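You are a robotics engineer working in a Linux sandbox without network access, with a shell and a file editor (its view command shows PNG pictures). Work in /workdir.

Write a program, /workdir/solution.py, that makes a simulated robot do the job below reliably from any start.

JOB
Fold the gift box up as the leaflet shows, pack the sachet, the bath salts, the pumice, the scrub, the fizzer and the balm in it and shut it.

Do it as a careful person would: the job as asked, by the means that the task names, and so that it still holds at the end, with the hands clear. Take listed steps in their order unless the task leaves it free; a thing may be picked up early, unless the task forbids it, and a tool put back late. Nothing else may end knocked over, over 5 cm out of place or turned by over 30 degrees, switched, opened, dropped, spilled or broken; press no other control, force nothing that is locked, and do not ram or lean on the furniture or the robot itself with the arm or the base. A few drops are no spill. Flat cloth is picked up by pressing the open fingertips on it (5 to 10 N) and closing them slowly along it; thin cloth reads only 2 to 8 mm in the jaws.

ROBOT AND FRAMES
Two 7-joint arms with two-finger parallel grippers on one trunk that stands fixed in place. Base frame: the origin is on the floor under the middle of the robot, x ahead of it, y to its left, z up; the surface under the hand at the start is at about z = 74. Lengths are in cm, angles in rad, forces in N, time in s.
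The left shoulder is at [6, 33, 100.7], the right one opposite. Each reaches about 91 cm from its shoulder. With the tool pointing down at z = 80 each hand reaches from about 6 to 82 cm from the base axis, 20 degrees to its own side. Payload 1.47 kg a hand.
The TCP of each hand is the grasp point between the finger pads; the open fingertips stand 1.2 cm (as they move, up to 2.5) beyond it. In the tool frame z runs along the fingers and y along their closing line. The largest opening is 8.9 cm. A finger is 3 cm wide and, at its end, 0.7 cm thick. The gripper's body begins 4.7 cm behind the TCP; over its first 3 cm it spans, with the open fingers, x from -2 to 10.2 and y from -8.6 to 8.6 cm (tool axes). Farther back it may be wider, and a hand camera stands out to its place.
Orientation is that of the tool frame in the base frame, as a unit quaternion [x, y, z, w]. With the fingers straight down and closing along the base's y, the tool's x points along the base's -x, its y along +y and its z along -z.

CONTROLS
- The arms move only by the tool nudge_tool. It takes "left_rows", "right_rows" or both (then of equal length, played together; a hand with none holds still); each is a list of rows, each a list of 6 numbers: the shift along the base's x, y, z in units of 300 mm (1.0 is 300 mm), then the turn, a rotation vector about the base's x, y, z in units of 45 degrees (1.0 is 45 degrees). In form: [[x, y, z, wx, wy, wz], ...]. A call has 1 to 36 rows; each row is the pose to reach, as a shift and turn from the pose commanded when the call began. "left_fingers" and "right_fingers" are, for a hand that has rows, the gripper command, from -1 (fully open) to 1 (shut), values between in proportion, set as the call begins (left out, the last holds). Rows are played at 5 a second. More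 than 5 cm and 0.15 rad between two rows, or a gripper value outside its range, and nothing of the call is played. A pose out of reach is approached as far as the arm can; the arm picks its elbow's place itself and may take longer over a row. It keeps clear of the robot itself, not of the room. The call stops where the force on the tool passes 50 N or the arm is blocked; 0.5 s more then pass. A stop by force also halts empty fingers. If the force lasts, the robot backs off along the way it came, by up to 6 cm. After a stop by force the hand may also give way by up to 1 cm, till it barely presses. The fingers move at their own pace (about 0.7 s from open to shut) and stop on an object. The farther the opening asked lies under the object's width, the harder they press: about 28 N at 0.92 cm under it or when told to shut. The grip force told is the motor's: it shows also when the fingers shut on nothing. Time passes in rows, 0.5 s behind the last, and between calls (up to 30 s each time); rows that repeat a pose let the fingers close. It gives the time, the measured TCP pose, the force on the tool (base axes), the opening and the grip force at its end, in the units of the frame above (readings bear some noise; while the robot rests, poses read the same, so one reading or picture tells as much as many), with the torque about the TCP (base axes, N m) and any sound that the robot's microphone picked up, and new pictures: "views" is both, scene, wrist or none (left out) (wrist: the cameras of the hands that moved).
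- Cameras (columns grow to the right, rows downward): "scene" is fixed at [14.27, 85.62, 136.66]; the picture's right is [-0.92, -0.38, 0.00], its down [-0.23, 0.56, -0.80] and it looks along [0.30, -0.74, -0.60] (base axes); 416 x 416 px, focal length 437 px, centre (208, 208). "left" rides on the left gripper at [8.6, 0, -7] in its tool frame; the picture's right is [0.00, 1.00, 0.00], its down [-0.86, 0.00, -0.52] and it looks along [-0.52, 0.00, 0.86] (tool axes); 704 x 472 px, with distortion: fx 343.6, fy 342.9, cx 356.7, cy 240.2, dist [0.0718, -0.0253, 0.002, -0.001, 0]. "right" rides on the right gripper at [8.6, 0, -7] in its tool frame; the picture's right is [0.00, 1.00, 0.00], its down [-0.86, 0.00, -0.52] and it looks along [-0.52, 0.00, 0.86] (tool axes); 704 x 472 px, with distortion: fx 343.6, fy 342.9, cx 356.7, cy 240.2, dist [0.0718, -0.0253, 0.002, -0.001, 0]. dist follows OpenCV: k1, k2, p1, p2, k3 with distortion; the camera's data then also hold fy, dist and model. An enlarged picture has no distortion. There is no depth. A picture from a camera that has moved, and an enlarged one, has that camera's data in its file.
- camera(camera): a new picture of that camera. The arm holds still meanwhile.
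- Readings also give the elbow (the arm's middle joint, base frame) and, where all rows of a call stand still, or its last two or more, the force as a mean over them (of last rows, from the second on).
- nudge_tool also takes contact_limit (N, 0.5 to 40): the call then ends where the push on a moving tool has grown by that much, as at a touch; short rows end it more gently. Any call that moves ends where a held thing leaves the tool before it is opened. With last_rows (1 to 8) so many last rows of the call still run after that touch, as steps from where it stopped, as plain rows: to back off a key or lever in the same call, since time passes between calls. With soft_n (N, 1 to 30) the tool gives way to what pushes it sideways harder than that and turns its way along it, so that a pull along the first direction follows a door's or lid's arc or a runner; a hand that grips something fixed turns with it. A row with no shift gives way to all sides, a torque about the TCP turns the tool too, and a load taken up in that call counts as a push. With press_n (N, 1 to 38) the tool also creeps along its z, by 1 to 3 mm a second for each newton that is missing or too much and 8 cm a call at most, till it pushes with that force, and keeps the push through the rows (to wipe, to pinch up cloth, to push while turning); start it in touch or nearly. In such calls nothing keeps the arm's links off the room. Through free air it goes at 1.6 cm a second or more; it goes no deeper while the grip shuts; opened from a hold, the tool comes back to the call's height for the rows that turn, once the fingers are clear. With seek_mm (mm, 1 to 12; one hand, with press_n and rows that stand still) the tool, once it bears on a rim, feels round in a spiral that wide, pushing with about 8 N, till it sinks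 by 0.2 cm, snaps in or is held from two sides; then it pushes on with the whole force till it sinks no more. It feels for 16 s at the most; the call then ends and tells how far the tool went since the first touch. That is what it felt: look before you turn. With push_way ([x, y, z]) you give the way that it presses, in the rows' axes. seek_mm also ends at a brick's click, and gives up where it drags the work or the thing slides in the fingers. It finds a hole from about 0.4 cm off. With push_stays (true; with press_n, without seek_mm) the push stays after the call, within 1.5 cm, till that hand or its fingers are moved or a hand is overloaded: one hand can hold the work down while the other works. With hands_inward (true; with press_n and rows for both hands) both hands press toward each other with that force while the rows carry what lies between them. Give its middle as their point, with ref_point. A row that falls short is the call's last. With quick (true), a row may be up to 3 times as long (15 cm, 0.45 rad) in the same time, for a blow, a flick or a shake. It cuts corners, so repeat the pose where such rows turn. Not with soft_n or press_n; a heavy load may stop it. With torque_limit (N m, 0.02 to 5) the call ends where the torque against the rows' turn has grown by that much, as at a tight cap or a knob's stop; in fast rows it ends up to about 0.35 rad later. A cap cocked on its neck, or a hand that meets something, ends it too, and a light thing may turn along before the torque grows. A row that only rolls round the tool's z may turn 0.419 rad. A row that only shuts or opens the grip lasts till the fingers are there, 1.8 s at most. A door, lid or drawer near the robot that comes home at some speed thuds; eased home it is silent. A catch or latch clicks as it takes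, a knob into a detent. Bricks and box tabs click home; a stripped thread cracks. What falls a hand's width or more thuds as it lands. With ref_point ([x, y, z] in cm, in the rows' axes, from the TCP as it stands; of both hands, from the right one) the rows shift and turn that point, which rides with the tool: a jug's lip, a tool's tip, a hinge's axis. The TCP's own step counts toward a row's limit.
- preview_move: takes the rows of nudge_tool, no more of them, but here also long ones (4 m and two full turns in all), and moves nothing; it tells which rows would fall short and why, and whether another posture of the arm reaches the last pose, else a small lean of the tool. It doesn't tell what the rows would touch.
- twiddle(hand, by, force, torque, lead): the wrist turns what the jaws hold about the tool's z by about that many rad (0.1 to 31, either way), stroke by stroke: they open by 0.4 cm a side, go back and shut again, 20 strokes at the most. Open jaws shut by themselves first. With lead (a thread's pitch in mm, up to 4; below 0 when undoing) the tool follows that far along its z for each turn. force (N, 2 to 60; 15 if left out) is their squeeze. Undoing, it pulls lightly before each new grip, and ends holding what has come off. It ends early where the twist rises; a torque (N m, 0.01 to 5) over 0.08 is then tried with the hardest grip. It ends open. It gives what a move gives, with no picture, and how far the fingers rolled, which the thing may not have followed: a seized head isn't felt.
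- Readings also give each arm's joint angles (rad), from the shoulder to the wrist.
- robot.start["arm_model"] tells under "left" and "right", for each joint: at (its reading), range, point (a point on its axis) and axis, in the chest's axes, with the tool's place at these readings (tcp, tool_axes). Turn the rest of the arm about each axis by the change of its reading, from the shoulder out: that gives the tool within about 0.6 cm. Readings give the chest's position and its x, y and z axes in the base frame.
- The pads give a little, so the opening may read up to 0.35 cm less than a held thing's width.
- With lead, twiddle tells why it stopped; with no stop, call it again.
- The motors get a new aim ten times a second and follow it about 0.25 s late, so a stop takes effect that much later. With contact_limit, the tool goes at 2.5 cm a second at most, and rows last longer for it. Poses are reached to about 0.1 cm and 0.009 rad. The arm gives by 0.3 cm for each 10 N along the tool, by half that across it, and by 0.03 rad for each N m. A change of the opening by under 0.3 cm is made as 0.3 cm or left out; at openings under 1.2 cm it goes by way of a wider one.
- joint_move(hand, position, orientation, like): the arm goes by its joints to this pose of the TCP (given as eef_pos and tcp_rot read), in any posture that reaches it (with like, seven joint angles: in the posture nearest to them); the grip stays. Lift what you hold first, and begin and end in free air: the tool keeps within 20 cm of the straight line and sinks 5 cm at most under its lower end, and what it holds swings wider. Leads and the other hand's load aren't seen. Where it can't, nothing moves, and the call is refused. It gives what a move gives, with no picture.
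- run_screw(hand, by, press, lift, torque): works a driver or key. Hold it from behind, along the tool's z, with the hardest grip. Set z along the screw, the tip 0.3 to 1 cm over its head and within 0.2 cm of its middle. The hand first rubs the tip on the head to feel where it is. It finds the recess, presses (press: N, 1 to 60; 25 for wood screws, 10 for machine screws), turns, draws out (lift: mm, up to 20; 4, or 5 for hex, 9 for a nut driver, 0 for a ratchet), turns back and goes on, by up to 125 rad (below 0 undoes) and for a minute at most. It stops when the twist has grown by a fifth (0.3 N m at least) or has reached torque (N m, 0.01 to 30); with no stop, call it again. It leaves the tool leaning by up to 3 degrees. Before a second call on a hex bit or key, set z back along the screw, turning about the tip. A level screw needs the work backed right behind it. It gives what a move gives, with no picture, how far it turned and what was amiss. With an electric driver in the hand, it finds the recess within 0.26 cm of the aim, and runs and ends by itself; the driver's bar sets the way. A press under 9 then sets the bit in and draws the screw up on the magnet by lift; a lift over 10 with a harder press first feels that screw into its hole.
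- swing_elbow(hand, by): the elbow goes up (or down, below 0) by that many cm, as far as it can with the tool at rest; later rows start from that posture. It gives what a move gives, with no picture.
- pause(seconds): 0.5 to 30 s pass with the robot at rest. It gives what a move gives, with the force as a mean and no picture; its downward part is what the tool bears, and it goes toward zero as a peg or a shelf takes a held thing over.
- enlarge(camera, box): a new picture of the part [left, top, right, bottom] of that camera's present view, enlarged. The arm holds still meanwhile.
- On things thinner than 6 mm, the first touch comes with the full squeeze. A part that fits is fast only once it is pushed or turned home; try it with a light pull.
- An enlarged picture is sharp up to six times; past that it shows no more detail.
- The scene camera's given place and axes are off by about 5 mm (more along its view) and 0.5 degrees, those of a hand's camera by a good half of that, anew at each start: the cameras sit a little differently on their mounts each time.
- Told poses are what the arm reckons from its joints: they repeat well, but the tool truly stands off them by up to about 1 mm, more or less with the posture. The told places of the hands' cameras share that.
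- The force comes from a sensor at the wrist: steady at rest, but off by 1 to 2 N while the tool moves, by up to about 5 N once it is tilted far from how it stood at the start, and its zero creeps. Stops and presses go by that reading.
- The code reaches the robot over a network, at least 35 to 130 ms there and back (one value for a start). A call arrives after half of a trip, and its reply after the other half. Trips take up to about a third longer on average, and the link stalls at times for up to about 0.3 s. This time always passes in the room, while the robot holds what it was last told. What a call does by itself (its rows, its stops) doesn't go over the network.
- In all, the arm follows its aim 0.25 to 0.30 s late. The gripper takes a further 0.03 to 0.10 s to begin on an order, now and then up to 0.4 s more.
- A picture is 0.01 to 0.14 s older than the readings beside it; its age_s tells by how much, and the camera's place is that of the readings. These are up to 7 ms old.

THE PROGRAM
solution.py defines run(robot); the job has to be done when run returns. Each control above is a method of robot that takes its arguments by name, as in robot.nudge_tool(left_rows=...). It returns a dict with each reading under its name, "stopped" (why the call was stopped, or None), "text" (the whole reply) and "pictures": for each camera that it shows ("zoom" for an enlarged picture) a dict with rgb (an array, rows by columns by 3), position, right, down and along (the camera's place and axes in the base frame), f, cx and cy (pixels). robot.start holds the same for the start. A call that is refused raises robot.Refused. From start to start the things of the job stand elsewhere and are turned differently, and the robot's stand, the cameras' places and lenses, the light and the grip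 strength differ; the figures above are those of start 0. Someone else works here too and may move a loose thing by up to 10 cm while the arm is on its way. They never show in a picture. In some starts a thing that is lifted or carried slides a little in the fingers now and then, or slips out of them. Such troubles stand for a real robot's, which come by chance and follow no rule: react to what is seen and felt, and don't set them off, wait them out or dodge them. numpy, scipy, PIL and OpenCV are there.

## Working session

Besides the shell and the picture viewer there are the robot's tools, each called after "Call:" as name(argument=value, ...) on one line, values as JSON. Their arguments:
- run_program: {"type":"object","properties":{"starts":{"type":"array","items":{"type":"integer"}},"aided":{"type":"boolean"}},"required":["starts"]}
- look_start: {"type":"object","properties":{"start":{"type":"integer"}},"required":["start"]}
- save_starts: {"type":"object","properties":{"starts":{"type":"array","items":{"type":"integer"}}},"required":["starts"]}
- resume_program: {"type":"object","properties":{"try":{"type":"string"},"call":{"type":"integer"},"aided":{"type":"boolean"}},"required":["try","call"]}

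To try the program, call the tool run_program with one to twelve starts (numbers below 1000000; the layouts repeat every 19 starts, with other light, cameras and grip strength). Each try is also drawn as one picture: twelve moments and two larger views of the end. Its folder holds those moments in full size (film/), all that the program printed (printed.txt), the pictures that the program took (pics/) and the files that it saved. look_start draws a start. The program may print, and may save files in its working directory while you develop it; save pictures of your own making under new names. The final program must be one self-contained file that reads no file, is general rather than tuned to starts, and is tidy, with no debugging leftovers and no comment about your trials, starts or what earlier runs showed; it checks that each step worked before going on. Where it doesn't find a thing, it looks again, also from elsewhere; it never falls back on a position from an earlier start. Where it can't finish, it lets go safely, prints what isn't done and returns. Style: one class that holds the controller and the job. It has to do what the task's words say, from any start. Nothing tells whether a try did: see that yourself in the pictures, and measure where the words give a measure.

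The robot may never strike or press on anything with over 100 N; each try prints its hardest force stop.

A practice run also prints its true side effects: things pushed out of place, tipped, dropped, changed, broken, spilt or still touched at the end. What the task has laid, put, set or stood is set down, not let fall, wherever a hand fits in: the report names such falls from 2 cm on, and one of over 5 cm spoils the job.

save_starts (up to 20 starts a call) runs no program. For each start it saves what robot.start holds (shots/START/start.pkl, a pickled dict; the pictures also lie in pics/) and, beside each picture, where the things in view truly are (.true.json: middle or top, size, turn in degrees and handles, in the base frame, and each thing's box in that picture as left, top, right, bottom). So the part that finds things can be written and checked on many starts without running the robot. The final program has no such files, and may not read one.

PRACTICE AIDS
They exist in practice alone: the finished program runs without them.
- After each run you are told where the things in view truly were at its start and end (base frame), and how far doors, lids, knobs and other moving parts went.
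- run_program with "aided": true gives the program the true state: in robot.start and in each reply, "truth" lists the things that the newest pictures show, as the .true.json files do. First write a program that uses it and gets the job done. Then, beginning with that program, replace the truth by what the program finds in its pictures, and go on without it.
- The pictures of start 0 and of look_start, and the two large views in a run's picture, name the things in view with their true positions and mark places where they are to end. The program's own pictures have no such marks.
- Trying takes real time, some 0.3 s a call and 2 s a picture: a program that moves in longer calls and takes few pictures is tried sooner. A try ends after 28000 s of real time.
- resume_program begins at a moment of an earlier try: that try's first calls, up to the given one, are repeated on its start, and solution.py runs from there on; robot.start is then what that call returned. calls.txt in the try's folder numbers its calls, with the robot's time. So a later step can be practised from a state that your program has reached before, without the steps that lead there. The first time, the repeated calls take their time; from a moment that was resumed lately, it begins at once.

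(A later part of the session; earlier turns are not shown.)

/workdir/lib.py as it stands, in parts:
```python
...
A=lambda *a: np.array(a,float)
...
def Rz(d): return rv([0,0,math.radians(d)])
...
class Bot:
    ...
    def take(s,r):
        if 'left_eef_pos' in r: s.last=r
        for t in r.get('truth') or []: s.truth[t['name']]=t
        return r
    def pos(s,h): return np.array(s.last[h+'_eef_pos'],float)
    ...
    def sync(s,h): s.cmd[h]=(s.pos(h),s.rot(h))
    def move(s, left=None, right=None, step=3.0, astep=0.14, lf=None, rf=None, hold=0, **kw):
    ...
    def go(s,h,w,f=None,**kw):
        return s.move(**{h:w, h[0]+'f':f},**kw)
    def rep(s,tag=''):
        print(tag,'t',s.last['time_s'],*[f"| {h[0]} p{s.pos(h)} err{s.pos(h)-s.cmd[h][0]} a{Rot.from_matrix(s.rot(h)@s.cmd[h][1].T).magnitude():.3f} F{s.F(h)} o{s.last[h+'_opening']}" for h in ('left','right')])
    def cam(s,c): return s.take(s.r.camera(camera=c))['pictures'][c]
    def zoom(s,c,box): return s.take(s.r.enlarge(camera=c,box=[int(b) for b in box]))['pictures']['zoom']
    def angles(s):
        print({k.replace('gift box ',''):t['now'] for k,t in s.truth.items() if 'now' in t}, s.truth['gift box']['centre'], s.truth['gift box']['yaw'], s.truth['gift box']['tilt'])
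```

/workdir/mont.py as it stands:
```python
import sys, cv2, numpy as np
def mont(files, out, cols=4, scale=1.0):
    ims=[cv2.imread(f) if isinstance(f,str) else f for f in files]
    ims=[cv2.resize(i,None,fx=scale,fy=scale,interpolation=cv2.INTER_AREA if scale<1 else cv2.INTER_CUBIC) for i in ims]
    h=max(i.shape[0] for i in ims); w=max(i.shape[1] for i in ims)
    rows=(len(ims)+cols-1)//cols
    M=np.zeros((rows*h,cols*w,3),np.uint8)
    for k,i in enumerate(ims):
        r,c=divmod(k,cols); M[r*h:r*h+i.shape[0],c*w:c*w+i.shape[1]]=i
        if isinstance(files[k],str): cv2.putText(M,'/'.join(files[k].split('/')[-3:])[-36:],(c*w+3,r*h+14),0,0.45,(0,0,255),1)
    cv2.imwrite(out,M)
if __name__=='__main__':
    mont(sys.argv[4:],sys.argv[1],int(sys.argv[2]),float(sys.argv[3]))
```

View /workdir/v/a.png

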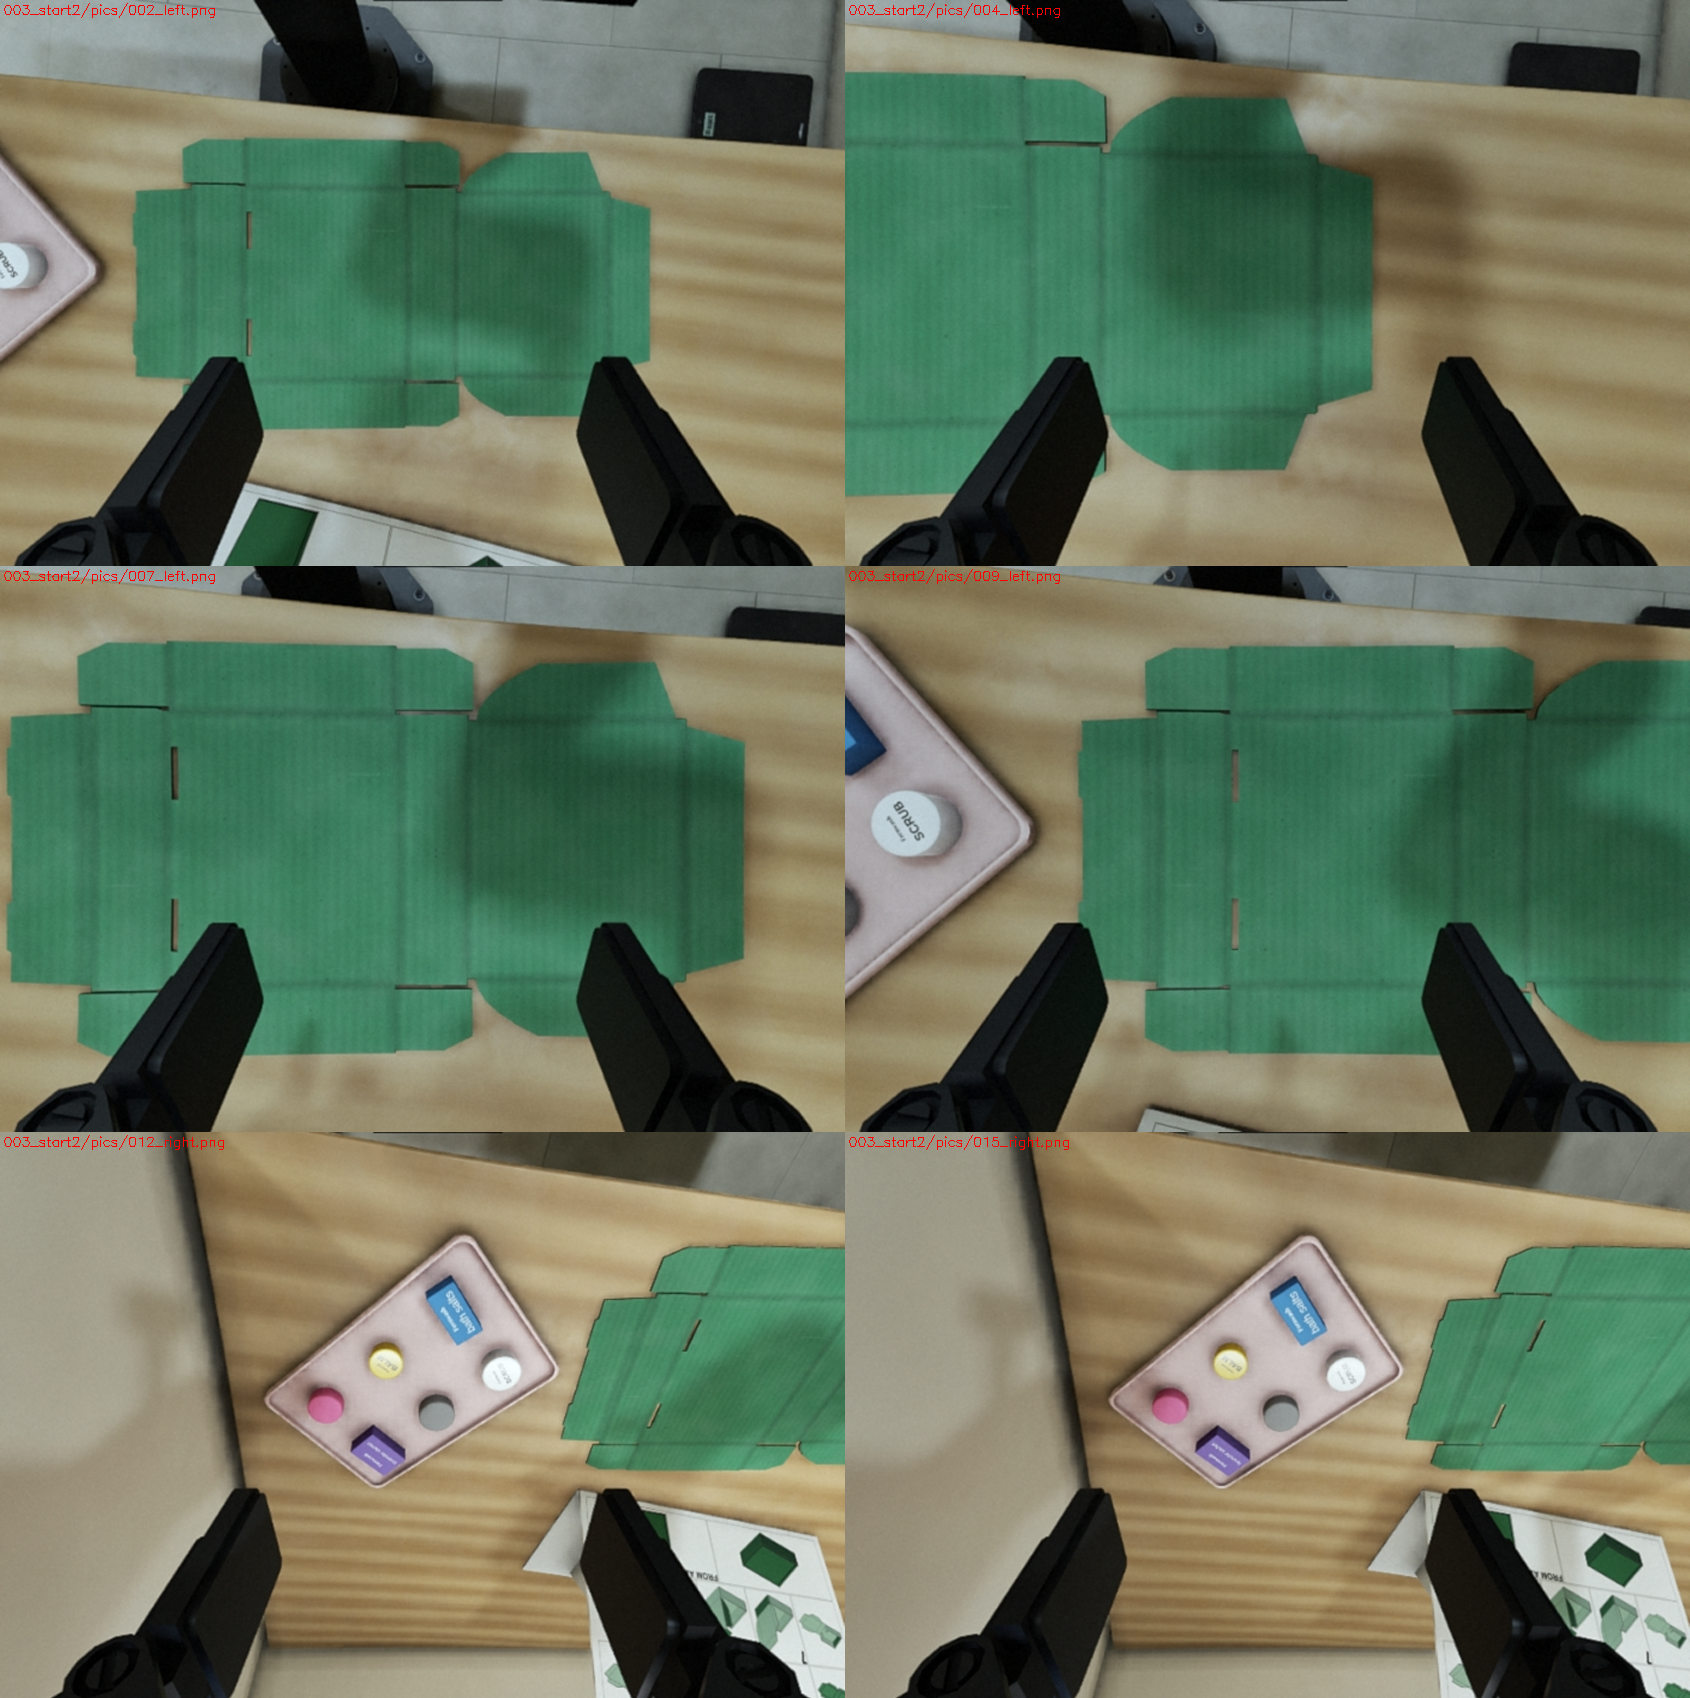

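View /workdir/runs/003_start2/film.png

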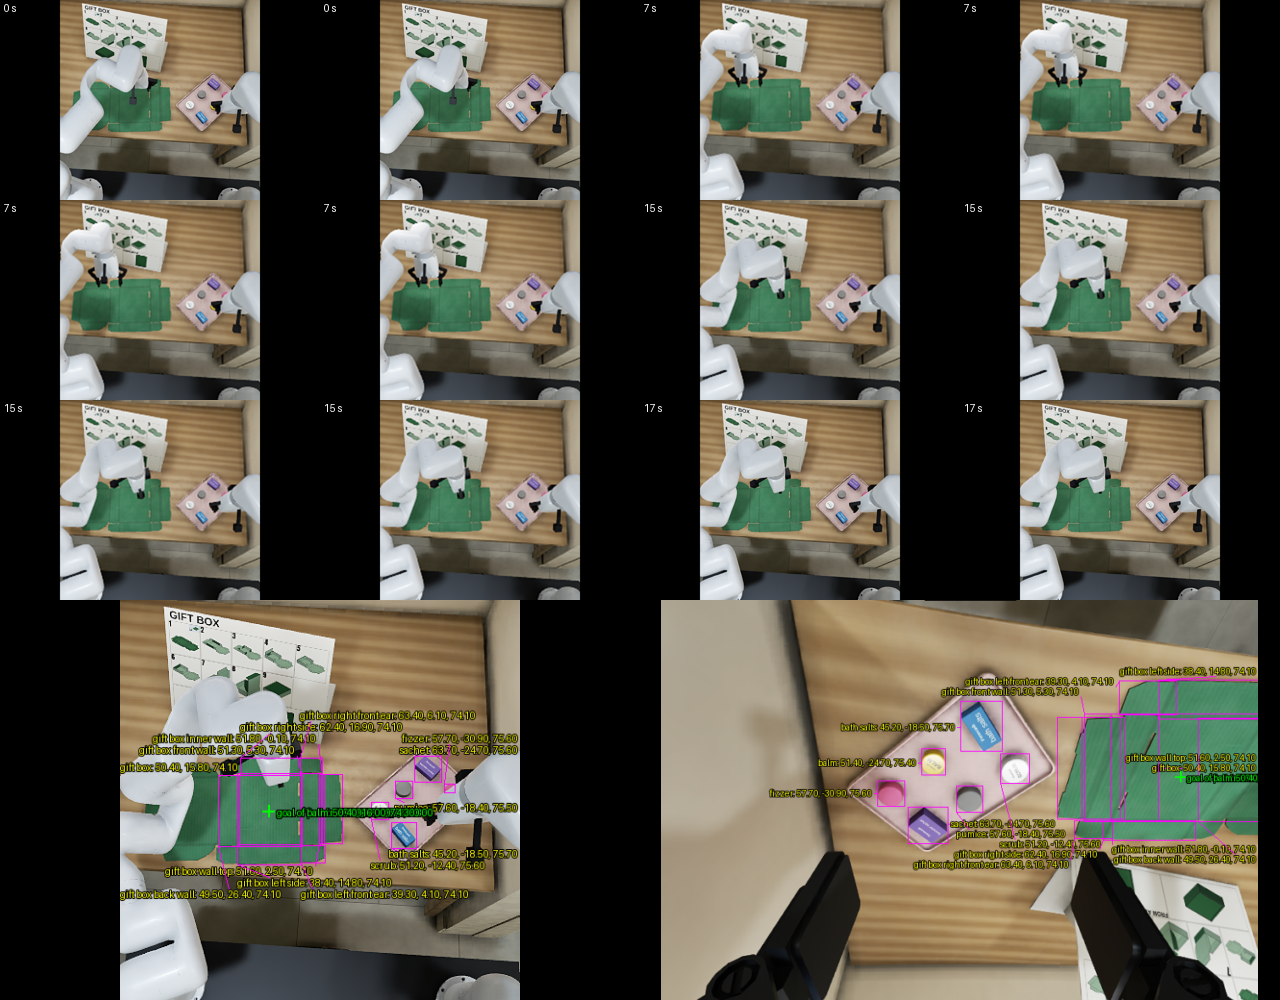

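```bash
cd /workdir; cat > vis.py <<'E'
import numpy as np, cv2, json
def load(f):
    p=json.load(open(f[:-4]+'.json')); p={k:(np.array(v) if isinstance(v,list) else v) for k,v in p.items()}
    p['rgb']=cv2.imread(f)[:,:,::-1].copy(); return p
def project(p,X):
    d=X-p['position']; z=d@p['along']; x=d@p['right']/z; y=d@p['down']/z
    if p.get('dist') is not None:
        k1,k2,p1,p2,k3=p['dist']; r=x*x+y*y; g=1+k1*r+k2*r*r+k3*r**3
        x,y=x*g+2*p1*x*y+p2*(r+2*x*x), y*g+p1*(r+2*y*y)+2*p2*x*y
    return np.stack([p['cx']+p['f']*x,p['cy']+p.get('fy',p['f'])*y],-1)
def rect(p,c,yaw,xr,yr,s,z):
    a=np.radians(yaw); R=np.array([[np.cos(a),-np.sin(a),0],[np.sin(a),np.cos(a),0],[0,0,1]])
    u,v=np.meshgrid(np.arange(yr[0],yr[1],1/s),np.arange(xr[0],xr[1],1/s))
    X=np.stack([v,u,0*u],-1)@R.T+[c[0],c[1],z]
    q=project(p,X).astype(np.float32)
    return cv2.remap(p['rgb'],q[...,0]-0.5,q[...,1]-0.5,cv2.INTER_CUBIC)
E
python3 - <<'E'
from vis import *
import pickle
for i in range(19):
    s=pickle.load(open(f'shots/{i}/start.pkl','rb')); print(i,s['left_joint angles'],s['right_joint angles'])
p=load('runs/003_start2/pics/007_left.png')
s=32
I=rect(p,(50.4,15.8),5,(-16,16),(-20,34),s,74.25)[:,:,::-1].copy()
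for y in range(-20,34,2):
    cv2.line(I,((y+20)*s,0),((y+20)*s,1024),(255,255,255),1); cv2.putText(I,str(y),((y+20)*s+2,14),0,0.5,(0,0,255),1)
for x in range(-16,16,2):
    cv2.line(I,(0,(x+16)*s),(1728,(x+16)*s),(255,255,255),1); cv2.putText(I,str(x),(2,(x+16)*s+14),0,0.5,(0,0,255),1)
cv2.imwrite('v/a.png',I)
E
```

```text
0 [0.33, 0.326, 0.368, 1.468, -0.119, 1.368, -2.436] [-1.169, -1.129, 0.581, 2.435, 0.529, 1.738, 2.342]
1 [0.698, -0.209, -0.232, 2.08, -0.051, 1.265, -2.655] [1.264, -0.251, -0.937, 2.087, -0.216, 1.213, -2.723]
2 [0.318, -0.017, 0.134, 1.878, 0.003, 1.283, -2.691] [1.311, -0.728, -0.724, 2.133, -0.459, 1.593, -2.426]
3 [0.272, -0.009, 0.082, 2.009, 0.002, 1.141, -2.787] [1.471, -0.499, -0.841, 1.995, -0.365, 1.501, -2.423]
4 [0.813, -0.225, -0.129, 2.018, -0.03, 1.347, -2.447] [1.382, -0.623, -0.777, 2.07, -0.421, 1.546, -2.421]
5 [0.648, -0.169, 0.047, 1.892, 0.009, 1.419, -2.449] [1.349, -0.667, -0.752, 2.1, -0.438, 1.564, -2.423]
6 [1.41, -0.305, -0.867, 2.138, -0.248, 1.216, -2.487] [1.428, -0.339, -1.051, 2.142, -0.316, 1.192, -2.618]
7 [0.442, 0.206, 0.311, 1.681, -0.065, 1.264, -2.375] [-1.077, -0.686, 0.728, 2.183, 0.436, 1.513, 2.642]
8 [0.771, -0.311, -0.131, 2.054, -0.04, 1.395, -2.489] [1.368, -0.611, -0.791, 2.131, -0.422, 1.477, -2.423]
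9 [0.684, -0.215, -0.237, 2.19, -0.054, 1.161, -2.667] [1.332, -0.672, -0.777, 2.19, -0.454, 1.478, -2.419]
10 [0.471, -0.037, 0.07, 2.056, 0.003, 1.124, -2.601] [-1.117, -0.654, 0.874, 2.14, 0.489, 1.47, 2.73]
11 [0.478, -0.101, 0.038, 1.922, 0.005, 1.319, -2.625] [-1.593, -0.457, 1.276, 2.047, 0.457, 1.267, 2.648]
12 [0.476, 0.119, 0.206, 1.691, -0.024, 1.333, -2.454] [-1.681, 0.969, 1.433, 1.061, -0.977, 1.749, 2.534]
13 [0.452, -0.077, 0.073, 2.023, 0.005, 1.196, -2.618] [1.339, -0.208, -0.991, 2.114, -0.188, 1.148, -2.705]
14 [0.405, 0.131, 0.284, 1.752, -0.038, 1.264, -2.44] [-0.955, -0.831, 0.497, 2.578, 0.37, 1.347, 2.45]
15 [0.496, -0.04, 0.056, 1.988, 0.003, 1.194, -2.59] [1.203, -0.339, -0.89, 2.089, -0.272, 1.281, -2.721]
16 [0.661, -0.377, -0.281, 2.187, -0.106, 1.318, -2.714] [1.407, -0.538, -0.798, 2.03, -0.377, 1.511, -2.435]
17 [0.438, 0.161, 0.283, 1.588, -0.045, 1.398, -2.416] [-1.244, -0.513, 0.827, 2.007, 0.37, 1.504, 2.628]
18 [0.674, -0.311, -0.267, 2.194, -0.086, 1.25, -2.693] [1.066, -0.625, -0.482, 2.426, -0.286, 1.295, -2.398]
```

View /workdir/v/a.png

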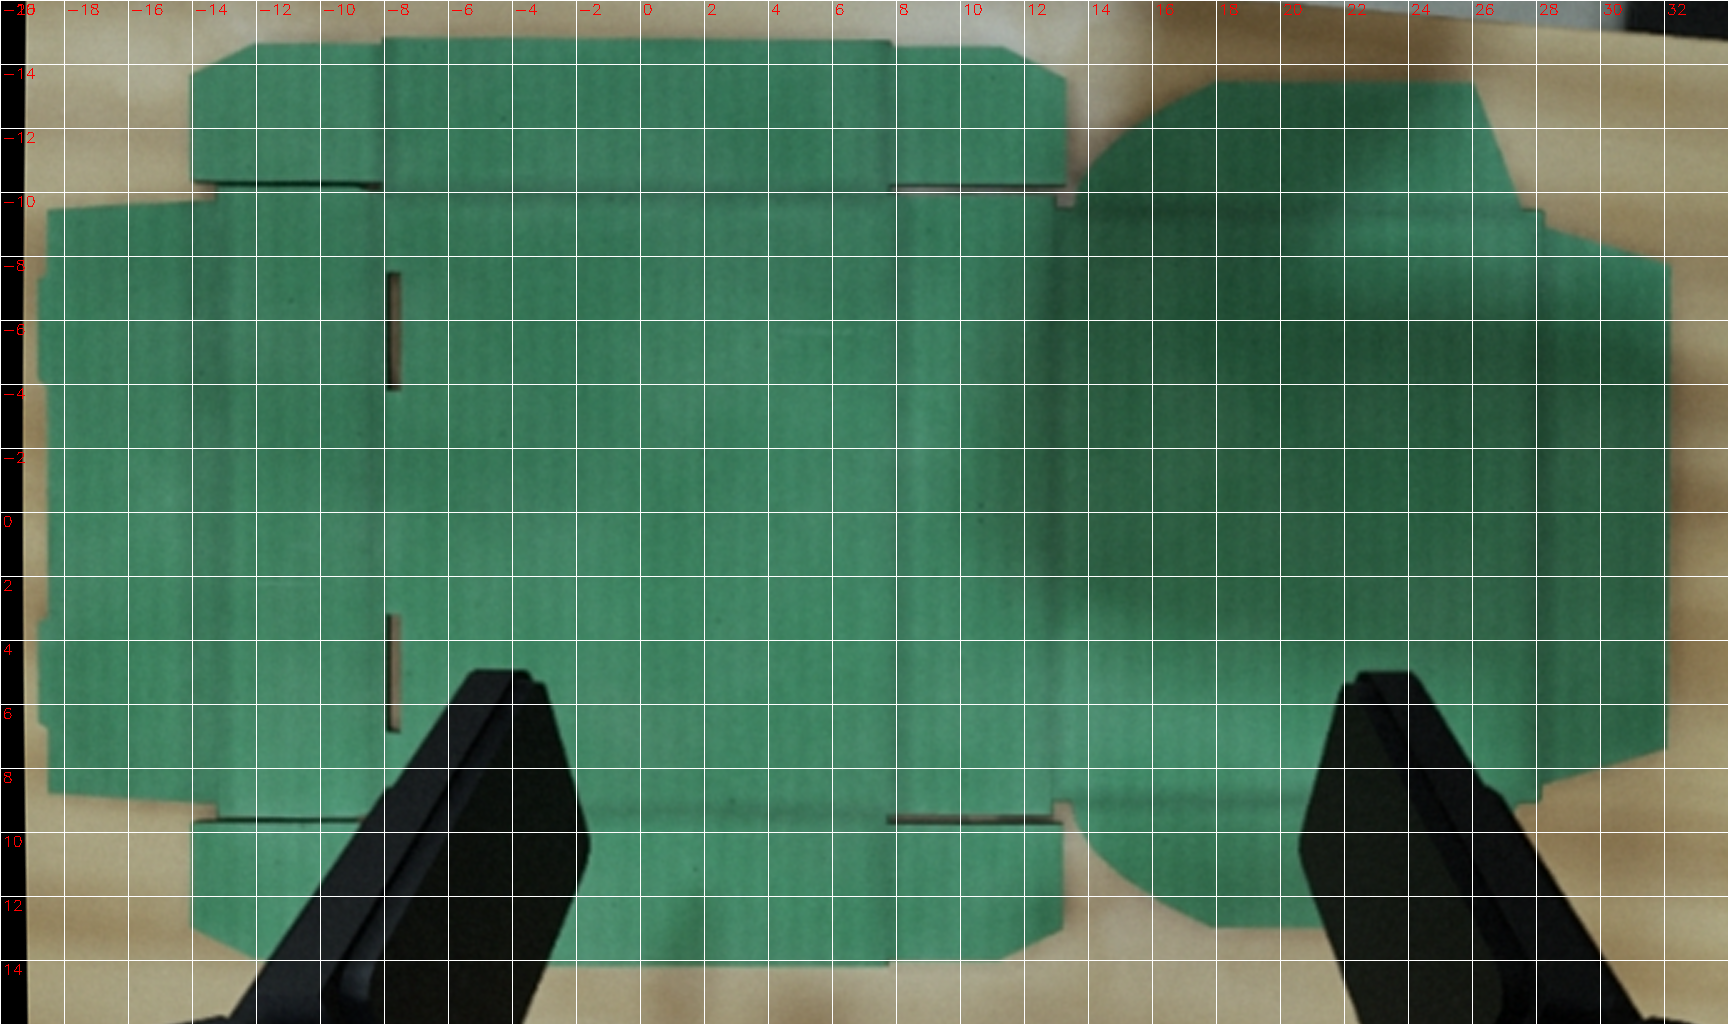

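```bash
cd /workdir; cat >> lib.py <<'E'
class Arm:
    def __init__(s,start,h):
        m=start['arm_model'][h]; C=np.array(start['chest axes']).T; c=np.array(start['chest position'])
        s.q0=np.array(m['at']); s.lim=np.array(m['range']); s.pt=np.array(m['point'])@C.T+c; s.ax=np.array(m['axis'])@C.T
        s.ax/=np.linalg.norm(s.ax,axis=1)[:,None]
        s.p0=C@np.array(m['tcp'])+c; s.R0=C@Rot.from_matrix(np.array(m['tool_axes']).T).as_matrix()
    def fk(s,q):
        R=np.eye(3); t=np.zeros(3); P=[]; Z=[]
        for i in range(7):
            p=R@s.pt[i]+t; z=R@s.ax[i]; P.append(p); Z.append(z)
            Q=cv2.Rodrigues(z*(q[i]-s.q0[i]))[0]; R=Q@R; t=Q@(t-p)+p
        return R@s.p0+t,R@s.R0,np.array(P),np.array(Z)
    def ik(s,p,R,q,bias=True,n=60):
        q=np.array(q,float)
        for it in range(n):
            pp,RR,P,Z=s.fk(q)
            e=np.r_[(p-pp)/30,cv2.Rodrigues(R@RR.T)[0].ravel()]
            J=np.r_[np.cross(Z,pp-P).T/30,Z.T]
            Ji=J.T@np.linalg.inv(J@J.T+1e-3*np.eye(6))
            d=Ji@e
            if bias and it<n-10:
                g=np.zeros(7); g[2]=-q[2]*0.5; d+=g-Ji@(J@g)
            q=np.clip(q+d*min(1,0.4/max(1e-9,abs(d).max())),s.lim[:,0]+.05,s.lim[:,1]-.05)
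        pp,RR,P,Z=s.fk(q)
        return q,np.linalg.norm(p-pp)+30*Rot.from_matrix(R@RR.T).magnitude()
    def seed(s,p):
        a=math.atan2(p[1]-s.pt[0][1],p[0]-s.pt[0][0])
        return A(a*s.ax[0][2],0.3,0,1.5,0,1.3,0)
    def solve(s,p,R):
        best=None
        for j7 in (0,-2,2):
            q=s.seed(p); q[6]=j7
            q,e=s.ik(p,R,q)
            if best is None or e<best[1]-0.05: best=(q,e)
        return best
def jmove(b,h,pose):
    a=Arm(b.r.start if 'arm_model' in b.r.start else START0,h); q,e=a.solve(*pose)
    r=b.take(b.r.joint_move(hand=h,position=[float(x) for x in pose[0]],orientation=[float(x) for x in Rot.from_matrix(pose[1]).as_quat()],like=[float(x) for x in q]))
    b.sync(h); print('jmove',h,q,round(e,2),'->',r[h+'_joint angles'],r['stopped'])
def tool(z,x):
    z=A(*z); z/=np.linalg.norm(z); x=A(*x); x=x-z*(x@z); x/=np.linalg.norm(x)
    return np.array([x,np.cross(z,x),z]).T
def tip(p,R,off): return (p-R@A(*off),R)
def boxframe(b):
    g=b.truth['gift box']; c=A(*g['centre']); c[2]=74; yaw=g['yaw']
    T=b.truth
    if 'gift box lid flap' in T and 'gift box inner wall' in T and abs(T['gift box back wall']['now'])<1 and abs(T['gift box front wall']['now'])<1:
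        d=A(*T['gift box lid flap']['pivot'])-A(*T['gift box inner wall']['pivot']); yaw=math.degrees(math.atan2(-d[0],d[1]))
    Rb=Rz(yaw)
    return (lambda *p: c+Rb@A(*p)),Rb
E
python3 - <<'E'
exec(open('lib.py').read())
import pickle
s=pickle.load(open('shots/2/start.pkl','rb'))
for h in ('left','right'):
    a=Arm(s,h)
    p,R,P,Z=a.fk(np.zeros(7)); print(p,R,P,Z)
print(Arm(s,'right').fk([1.342, -0.792, -0.744, 2.182, -0.492, 1.494, -2.525])[:3])
print(Arm(s,'left').fk([-0.417, 1.682, 2.318, 1.766, -1.536, 2.325, -3.061])[:3])
E
cat > e2.py <<'E'
def run(robot):
    b=Bot(robot); B,Rb=boxframe(b)
    # right holds
    Rh=Rb@tool((0,math.sin(.7),-math.cos(.7)),(0,1,1))
    b.move(lf=8.89,rf=0)
    Rl=Rb@tool((0,0,-1),(0,1,0))
    jmove(b,'left',(B(-10,3,22),Rb@tool((0,0,-1),(0,-1,0))))
    jmove(b,'right',tip(B(3,-6,14),Rh,(0,0,2.5)))
    b.cam('scene'); b.cam('left'); b.cam('right'); b.rep()
    print(b.last['text'])
E
cat lib.py e2.py > solution.py
```

```text
[ -4.13  32.97 188.92] [[-1.  0. -0.]
 [-0. -1. -0.]
 [-0. -0.  1.]] [[  5.98  32.98 100.69]
 [  5.98  32.98 100.69]
 [  5.98  32.98 129.99]
 [ 11.22  32.98 129.99]
 [  3.47  32.97 164.25]
 [  3.47  32.97 164.25]
 [ -4.12  32.98 173.94]] [[ 0.  0. -1.]
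 [-0.  1.  0.]
 [ 0.  0. -1.]
 [-0.  1.  0.]
 [ 0.  0. -1.]
 [-0.  1.  0.]
 [ 0.  0. -1.]]
[ -4.1  -33.03 188.93] [[-1.  0. -0.]
 [-0. -1. -0.]
 [-0. -0.  1.]] [[  6.   -33.02 100.69]
 [  6.   -33.02 100.69]
 [  6.   -33.02 129.98]
 [ 11.25 -33.01 129.99]
 [  3.5  -33.02 164.24]
 [  3.5  -33.02 164.24]
 [ -4.1  -33.03 173.95]] [[ 0.  0.  1.]
 [-0.  1.  0.]
 [ 0. -0.  1.]
 [-0.  1.  0.]
 [ 0. -0.  1.]
 [-0.  1.  0.]
 [-0. -0.  1.]]
(array([ 39.91, -23.79, 107.92]), array([[-0.99, -0.14,  0.07],
       [-0.13,  0.99,  0.08],
       [-0.08,  0.07, -0.99]]), array([[  6.  , -33.02, 100.69],
       [  6.  , -33.02, 100.69],
       [  1.28, -53.33, 121.27],
       [  5.35, -51.49, 124.02],
       [ 32.74, -30.89, 131.7 ],
       [ 32.74, -30.89, 131.7 ],
       [ 38.91, -24.96, 122.82]]))
(array([50.06, 11.99, 99.91]), array([[-0.33,  0.95, -0.  ],
       [ 0.95,  0.33, -0.  ],
       [ 0.  , -0.  , -1.  ]]), array([[  5.98,  32.98, 100.69],
       [  5.98,  32.98, 100.69],
       [ 32.6 ,  44.79,  97.44],
       [ 34.52,  41.43, 100.98],
       [ 48.25,  19.35, 124.59],
       [ 48.25,  19.35, 124.59],
       [ 50.11,  11.99, 114.89]]))
```

Call:
run_program(starts=[11], aided=true)

```text
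start 11: the program ran to its end; ended at 10 s after 6 calls; force stops 0; side effects: none; picture: runs/004_start11/film.png
truly, at the start (base frame, cm): gift box middle [38.5, 17.1, 74.1], turned 4.0 degrees; sachet middle [57.0, -16.2, 75.6], turned -91.0 degrees; gift box inside top [38.5, 17.2, 74.3], turned 4.0 degrees; bath salts middle [38.7, -23.1, 75.7], turned -100.0 degrees; pumice middle [48.2, -15.2, 75.5], turned -95.0 degrees; scrub middle [39.5, -14.5, 75.6], turned -103.0 degrees; fizzer middle [56.2, -24.8, 75.6], turned -95.0 degrees; balm middle [47.4, -24.0, 75.4], turned -85.0 degrees; gift box leaflet middle [65.5, 15.9, 87.3], turned -98.0 degrees; gift box right front ear middle [51.2, 7.1, 74.1], turned to -0.0 degrees (shut 90.0, open 0.0); gift box front wall middle [39.2, 6.5, 74.1], turned to -0.0 degrees (shut 90.0, open 0.0); pink toiletry tray middle [47.8, -19.6, 74.6], turned -95.0 degrees; gift box wall top middle [39.4, 3.8, 74.1], turned to -0.0 degrees (shut 90.0, open 0.0); gift box right side middle [50.5, 17.9, 74.1], turned to 0.0 degrees (shut 90.0, open 0.0); gift box inner wall middle [39.5, 1.1, 74.1], turned to 0.0 degrees (shut 90.0, open 0.0); gift box right back ear middle [49.8, 28.4, 74.1], turned to 0.0 degrees (shut 90.0, open 0.0)
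truly, at the end (base frame, cm): gift box middle [38.5, 17.1, 74.1], turned 4.0 degrees; gift box inside top [38.5, 17.2, 74.3], turned 4.0 degrees; bath salts middle [38.7, -23.1, 75.7], turned -100.0 degrees; gift box front wall middle [39.2, 6.5, 74.1], turned to -0.0 degrees (shut 90.0, open 0.0); gift box wall top middle [39.4, 3.8, 74.1], turned to -0.0 degrees (shut 90.0, open 0.0); gift box inner wall middle [39.5, 1.1, 74.1], turned to 0.0 degrees (shut 90.0, open 0.0); gift box right front ear middle [51.2, 7.1, 74.1], turned to -0.0 degrees (shut 90.0, open 0.0); gift box right side middle [50.5, 17.9, 74.1], turned to 0.0 degrees (shut 90.0, open 0.0); gift box left front ear middle [27.2, 5.6, 74.1], turned to -0.0 degrees (shut 90.0, open 0.0); gift box left side middle [26.4, 16.3, 74.1], turned to 0.0 degrees (shut 90.0, open 0.0); gift box left back ear middle [25.8, 26.8, 74.1], turned to 0.0 degrees (shut 90.0, open 0.0); gift box back wall middle [37.8, 27.6, 74.1], turned to -0.0 degrees (shut 90.0, open 0.0); gift box leaflet middle [65.5, 15.9, 87.3], turned -98.0 degrees; gift box right back ear middle [49.8, 28.4, 74.1], turned to 0.0 degrees (shut 90.0, open 0.0); gift box left lid wing middle [26.1, 37.2, 74.1], turned to 0.0 degrees (shut 90.0, open 0.0); gift box lid middle [37.1, 37.7, 74.1], turned to 0.0 degrees (shut 90.0, open 0.0)
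truly, parts that move: gift box right front ear turns from 90 (shut) to 0 (open) degrees: -0 at the start, -0 to -0 on the way, -0 at the end; gift box front wall turns from 90 (shut) to 0 (open) degrees: -0 at the start, -0 to -0 on the way, -0 at the end; gift box wall top turns from 90 (shut) to 0 (open) degrees: -0 at the start, -0 to -0 on the way, -0 at the end; gift box right side turns from 90 (shut) to 0 (open) degrees: 0 at the start, 0 to 0 on the way, 0 at the end; gift box inner wall turns from 90 (shut) to 0 (open) degrees: 0 at the start, 0 to 0 on the way, 0 at the end; gift box right back ear turns from 90 (shut) to 0 (open) degrees: 0 at the start, 0 to 0 on the way, 0 at the end; gift box left side turns from 90 (shut) to 0 (open) degrees: 0 at the start, 0 to 0 on the way, 0 at the end; gift box left back ear turns from 90 (shut) to 0 (open) degrees: 0 at the start, 0 to 0 on the way, 0 at the end
jmove left [ 0.55 -0.75 -0.    2.69  0.    1.21 -0.95] 0.0 -> [0.543, -0.756, 0.005, 2.691, 0.0, 1.204, -0.951] None
jmove right [ 0.75  0.19  0.    2.16  1.1   0.6  -1.78] 0.0 -> [0.703, 0.192, 0.045, 2.164, 1.084, 0.595, -1.765] None
 t 9.9 | l p[28.33 19.42 96.03] err[ 0.01 -0.02  0.05] a0.003 F[-0.2  0.   0.2] o8.88 | r p[42.01  9.71 89.88] err[0. 0. 0.] a0.000 F[-0.4  0.  -0.9] o0.0
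time_s: 9.9
left_eef_pos: [28.33, 19.42, 96.03]
left_tcp_rot: [0.732, -0.681, 0.001, -0.001]
left_contact_force: [-0.2, 0.0, 0.2]
left_moment: [0.01, -0.03, 0.01]
left_opening: 8.88
left_gripper_force: 0.1
left_joint angles: [0.543, -0.757, 0.005, 2.69, 0.0, 1.206, -0.953]
left_elbow: [-8.0, 41.4, 125.61]
right_eef_pos: [42.01, 9.71, 89.88]
right_tcp_rot: [0.641, 0.687, 0.232, -0.252]
right_contact_force: [-0.4, 0.0, -0.9]
right_moment: [0.08, -0.04, -0.04]
right_opening: 0.0
right_gripper_force: 18.8
right_joint angles: [0.703, 0.192, 0.045, 2.164, 1.084, 0.595, -1.765]
right_elbow: [14.02, -25.9, 128.51]
chest position: [0.0, -0.0, 100.7]
chest axes: [[1.0, 0.0, 0.0], [0.0, 1.0, 0.0], [0.0, 0.0, 1.0]]
```

```bash
cd /workdir; cat > last.sh <<'E'
#!/bin/bash
# usage: last.sh [cols] [scale] [sed range] [glob]
d=$(ls -d runs/* | tail -1)
python3 mont.py v/a.png ${1:-3} ${2:-1} $(ls $d/pics/*${4}.png | grep -v /000_ | sed -n "${3:-p}")
echo $d
E
chmod +x last.sh; ./last.sh 2 1
```

```text
runs/004_start11
```

View /workdir/v/a.png

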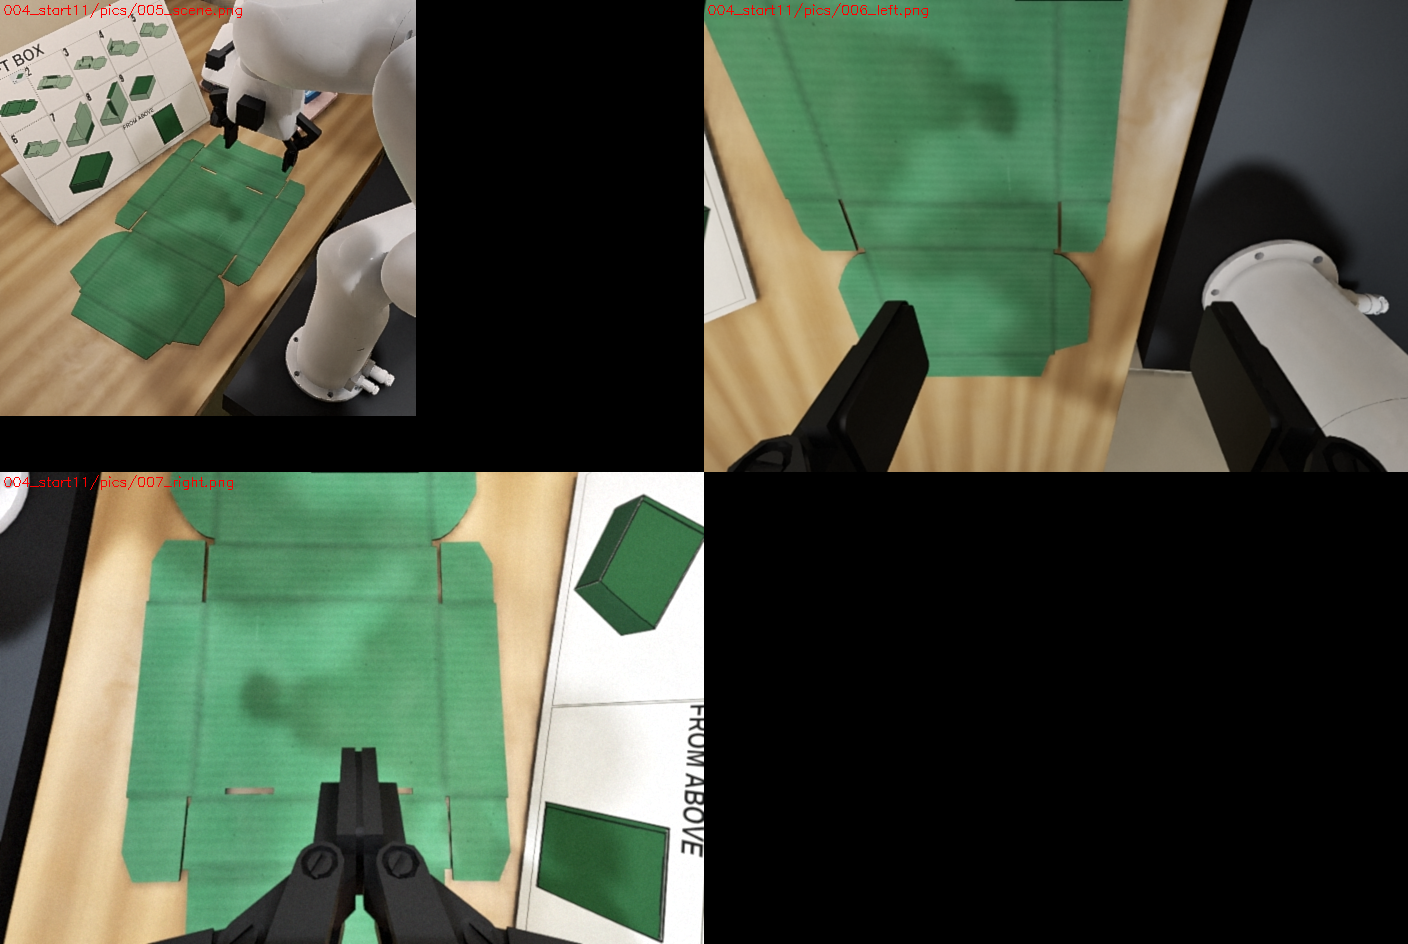

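```bash
cd /workdir; python3 - <<'E'
import pickle
s=pickle.load(open('shots/11/start.pkl','rb'))
open('lib.py','a').write('START0='+repr({k:s[k] for k in ('arm_model','chest axes','chest position')})+'\n')
E
cat > e2.py <<'E'
def run(robot):
    b=Bot(robot); B,Rb=boxframe(b)
    Rh=Rb@tool((0,math.sin(.7),-math.cos(.7)),(0,1,1))
    b.move(lf=0,rf=0)
    Rl=Rb@tool((0,0,-1),(0,1,0))
    T=(0,0,2.5)
    jmove(b,'left',tip(B(-16,3,14),Rl,T))
    jmove(b,'right',tip(B(3,-4,8),Rh,T))
    b.move(left=tip(B(-16,3,1.5),Rl,T),right=tip(B(3,-4,2),Rh,T),hold=1); b.rep()
    r=b.go('right',tip(B(3,-4,0),Rh,T),step=0.2,contact_limit=10); b.rep('hold')
    print(r['text'])
    r=b.go('left',tip(B(-16,3,-0.6),Rl,T),step=0.1,contact_limit=2); b.rep('touch')
    z0=b.pos('left')[2]-2.5-74
    b.go('left',tip(B(-16,3,z0+0.08),Rl,T),hold=2); b.rep('up')
    for x in (-15.4,-15.2,-15.1,-15.0):
        b.go('left',tip(B(x,3,z0+0.08),Rl,T),hold=2); b.rep(x)
    for a in (3,6,10,15,20,30,45):
        r=4.65; c=math.cos(math.radians(a)); s=math.sin(math.radians(a))
        b.go('left',tip(B(-9.65-r*c-0.7,3,z0+0.08+r*s*0.9),Rl,T),hold=2); b.rep(a)
        if a in (10,20,45): b.zoom('scene',[120,130,330,340]); b.angles()
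E
cat lib.py e2.py > solution.py
```

```text
(no output)
```

Call:
run_program(starts=[11], aided=true)

```text
start 11: the program ran to its end; ended at 37 s after 21 calls; force stops 0; side effects: gift box is still touched; picture: runs/005_start11/film.png
truly, at the start (base frame, cm): gift box middle [38.5, 17.1, 74.1], turned 4.0 degrees; sachet middle [57.0, -16.2, 75.6], turned -91.0 degrees; gift box inside top [38.5, 17.2, 74.3], turned 4.0 degrees; bath salts middle [38.7, -23.1, 75.7], turned -100.0 degrees; pumice middle [48.2, -15.2, 75.5], turned -95.0 degrees; scrub middle [39.5, -14.5, 75.6], turned -103.0 degrees; fizzer middle [56.2, -24.8, 75.6], turned -95.0 degrees; balm middle [47.4, -24.0, 75.4], turned -85.0 degrees; gift box leaflet middle [65.5, 15.9, 87.3], turned -98.0 degrees; gift box right front ear middle [51.2, 7.1, 74.1], turned to -0.0 degrees (shut 90.0, open 0.0); gift box front wall middle [39.2, 6.5, 74.1], turned to -0.0 degrees (shut 90.0, open 0.0); pink toiletry tray middle [47.8, -19.6, 74.6], turned -95.0 degrees; gift box wall top middle [39.4, 3.8, 74.1], turned to -0.0 degrees (shut 90.0, open 0.0); gift box right side middle [50.5, 17.9, 74.1], turned to 0.0 degrees (shut 90.0, open 0.0); gift box inner wall middle [39.5, 1.1, 74.1], turned to 0.0 degrees (shut 90.0, open 0.0); gift box right back ear middle [49.8, 28.4, 74.1], turned to 0.0 degrees (shut 90.0, open 0.0)
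truly, at the end (base frame, cm): gift box middle [38.5, 17.1, 74.2], turned 4.0 degrees; sachet middle [57.0, -16.2, 75.6], turned -91.0 degrees; gift box inside top [38.5, 17.3, 74.3], turned 4.0 degrees; bath salts middle [38.7, -23.1, 75.7], turned -100.0 degrees; pumice middle [48.2, -15.2, 75.5], turned -95.0 degrees; scrub middle [39.5, -14.5, 75.6], turned -103.0 degrees; fizzer middle [56.2, -24.8, 75.6], turned -95.0 degrees; balm middle [47.4, -24.0, 75.4], turned -85.0 degrees; gift box left side middle [26.5, 16.3, 74.2], turned to -0.0 degrees (shut 90.0, open 0.0); gift box front wall middle [39.2, 6.6, 74.2], turned to 0.0 degrees (shut 90.0, open 0.0); gift box wall top middle [39.4, 3.8, 74.2], turned to -0.0 degrees (shut 90.0, open 0.0); gift box left back ear middle [25.8, 26.8, 74.2], turned to 0.0 degrees (shut 90.0, open 0.0); gift box right front ear middle [51.3, 7.2, 74.2], turned to 0.0 degrees (shut 90.0, open 0.0); gift box right side middle [50.6, 17.9, 74.2], turned to 0.0 degrees (shut 90.0, open 0.0); gift box inner wall middle [39.6, 1.1, 74.2], turned to -0.0 degrees (shut 90.0, open 0.0); gift box left front ear middle [27.2, 5.6, 74.2], turned to 0.0 degrees (shut 90.0, open 0.0)
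truly, parts that move: gift box right front ear turns from 90 (shut) to 0 (open) degrees: -0 at the start, -0 to -0 on the way, 0 at the end; gift box front wall turns from 90 (shut) to 0 (open) degrees: -0 at the start, -0 to -0 on the way, 0 at the end; gift box wall top turns from 90 (shut) to 0 (open) degrees: -0 at the start, -0 to -0 on the way, -0 at the end; gift box right side turns from 90 (shut) to 0 (open) degrees: 0 at the start, 0 to 0 on the way, 0 at the end; gift box inner wall turns from 90 (shut) to 0 (open) degrees: 0 at the start, 0 to 0 on the way, -0 at the end; gift box right back ear turns from 90 (shut) to 0 (open) degrees: 0 at the start, 0 to 0 on the way, 0 at the end; gift box left side turns from 90 (shut) to 0 (open) degrees: 0 at the start, 0 to 0 on the way, -0 at the end; gift box left back ear turns from 90 (shut) to 0 (open) degrees: 0 at the start, 0 to 0 on the way, 0 at the end
  0.  ] a0.005 F[-0.4 -0.1 -0.7] o0.0
-15.2 t 25.6 | l p[23.1  19.03 76.53] err[-0.03 -0.   -0.01] a0.005 F[-0.2 -0.3 -0.1] o0.0 | r p[41.88 11.67 77.14] err[-0.07  0.04  0.  ] a0.005 F[-0.5  0.1 -0.7] o0.0
-15.1 t 26.9 | l p[23.19 19.09 76.54] err[-0.04  0.05  0.  ] a0.005 F[-0.1  0.2  0.1] o0.0 | r p[41.88 11.67 77.14] err[-0.07  0.04  0.  ] a0.005 F[-0.5 -0.2 -0.8] o0.0
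-15.0 t 28.1 | l p[23.32 19.06 76.54] err[-0.01  0.01  0.  ] a0.004 F[-0.2 -0.4  0.9] o0.0 | r p[41.88 11.67 77.14] err[-0.07  0.04  0.  ] a0.005 F[-0.6  0.2 -0.7] o0.0
3 t 29.3 | l p[23.33 19.08 76.76] err[-0.    0.03  0.  ] a0.004 F[-0.4  0.   0.2] o0.0 | r p[41.87 11.67 77.14] err[-0.08  0.04  0.  ] a0.005 F[-0.5  0.1 -0.7] o0.0
6 t 30.5 | l p[23.32 19.09 76.97] err[-0.03  0.04 -0.01] a0.004 F[-0.2  0.  -0.1] o0.0 | r p[41.88 11.67 77.14] err[-0.07  0.04  0.  ] a0.005 F[-0.5 -0.2 -0.7] o0.0
10 t 31.7 | l p[23.42 19.12 77.25] err[ 0.02  0.07 -0.02] a0.004 F[-0.1 -0.2  0.3] o0.0 | r p[41.88 11.67 77.14] err[-0.07  0.04  0.  ] a0.005 F[-0.5  0.1 -0.8] o0.0
{'right front ear': 0.0, 'front wall': 0.0, 'wall top': -0.0, 'right side': 0.0, 'inner wall': -0.0, 'right back ear': 0.0, 'left side': -0.0, 'left back ear': 0.0, 'left front ear': 0.0, 'back wall': -0.0, 'left lid wing': 0.0, 'lid': 0.0} [38.5, 17.1, 74.2] 4.0 0
15 t 33.0 | l p[23.45 19.05 77.58] err[-0.04 -0.01 -0.04] a0.004 F[-0.3 -0.5 -0.1] o0.0 | r p[41.88 11.67 77.14] err[-0.07  0.04  0.  ] a0.005 F[-0.5  0.1 -0.8] o0.0
20 t 34.2 | l p[23.59 19.06 77.99] err[-0.02 -0.01  0.02] a0.004 F[-0.1 -0.4  0.3] o0.0 | r p[41.87 11.67 77.14] err[-0.08  0.04  0.  ] a0.005 F[-0.6  0.2 -0.8] o0.0
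{'right front ear': 0.0, 'front wall': 0.0, 'wall top': -0.0, 'right side': 0.0, 'inner wall': -0.0, 'right back ear': 0.0, 'left side': -0.0, 'left back ear': 0.0, 'left front ear': 0.0, 'back wall': -0.0, 'left lid wing': 0.0, 'lid': 0.0} [38.5, 17.1, 74.2] 4.0 0
30 t 35.5 | l p[23.95 19.09 78.59] err[ 0.    0.   -0.04] a0.004 F[-0.4 -0.2 -0.2] o0.0 | r p[41.88 11.67 77.14] err[-0.07  0.04  0.  ] a0.005 F[-0.6  0.1 -0.8] o0.0
45 t 36.7 | l p[24.71 19.18 79.53] err[0.02 0.04 0.03] a0.004 F[ 0.  -0.6 -0.1] o0.0 | r p[41.88 11.67 77.14] err[-0.07  0.04  0.  ] a0.005 F[-0.6  0.  -0.9] o0.0
{'right front ear': 0.0, 'front wall': 0.0, 'wall top': -0.0, 'right side': 0.0, 'inner wall': -0.0, 'right back ear': 0.0, 'left side': -0.0, 'left back ear': 0.0, 'left front ear': 0.0, 'back wall': -0.0, 'left lid wing': 0.0, 'lid': 0.0} [38.5, 17.1, 74.2] 4.0 0
```

```bash
cd /workdir; ./last.sh 3 1.3; cat $(ls -d runs/* | tail -1)/printed.txt | cut -c1-260 | head -20
```

```text
runs/005_start11
jmove left [ 0.71 -0.94  0.    2.93  0.    1.14  2.35] 0.0 -> [0.661, -0.937, 0.051, 2.932, 0.042, 1.147, 2.311] None
jmove right [ 0.8   0.35  0.    2.11  1.27  0.53 -1.94] 0.0 -> [0.759, 0.356, 0.04, 2.107, 1.258, 0.522, -1.934] None
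 t 15.5 | l p[22.28 19.02 77.96] err[-0.05  0.04 -0.04] a0.003 F[-0.6  0.2  0.2] o0.0 | r p[41.85 11.59 77.87] err[-0.03 -0.12 -0.04] a0.006 F[-0.2  0.5 -0.6] o0.0
STOP stopped in row 9 (right hand): the force on the tool changed by as much as was asked; the commanded pose now lies on the row's line, as far along as the tool got
hold t 17.9 | l p[22.28 19.02 77.97] err[-0.05  0.04 -0.03] a0.005 F[-0.5 -0.1  0.5] o0.0 | r p[41.95 11.63 77.14] err[0. 0. 0.] a0.000 F[-0.8 -0.4  0.8] o0.0
time_s: 17.9
left_eef_pos: [22.28, 19.02, 77.97]
left_tcp_rot: [0.681, 0.733, -0.001, 0.001]
left_contact_force: [-0.5, -0.1, 0.5]
left_moment: [0.03, -0.08, 0.0]
left_opening: 0.0
left_gripper_force: 23.2
left_joint angles: [0.67, -0.501, 0.063, 3.14, 0.066, 0.501, 2.311]
left_elbow: [-1.59, 38.59, 128.91]
right_eef_pos: [41.95, 11.63, 77.14]
right_tcp_rot: [0.64, 0.685, 0.238, -0.252]
right_contact_force: [-0.8, -0.4, 0.8]
right_moment: [0.03, -0.02, -0.03]
right_opening: 0.0
right_gripper_force: 21.6
```

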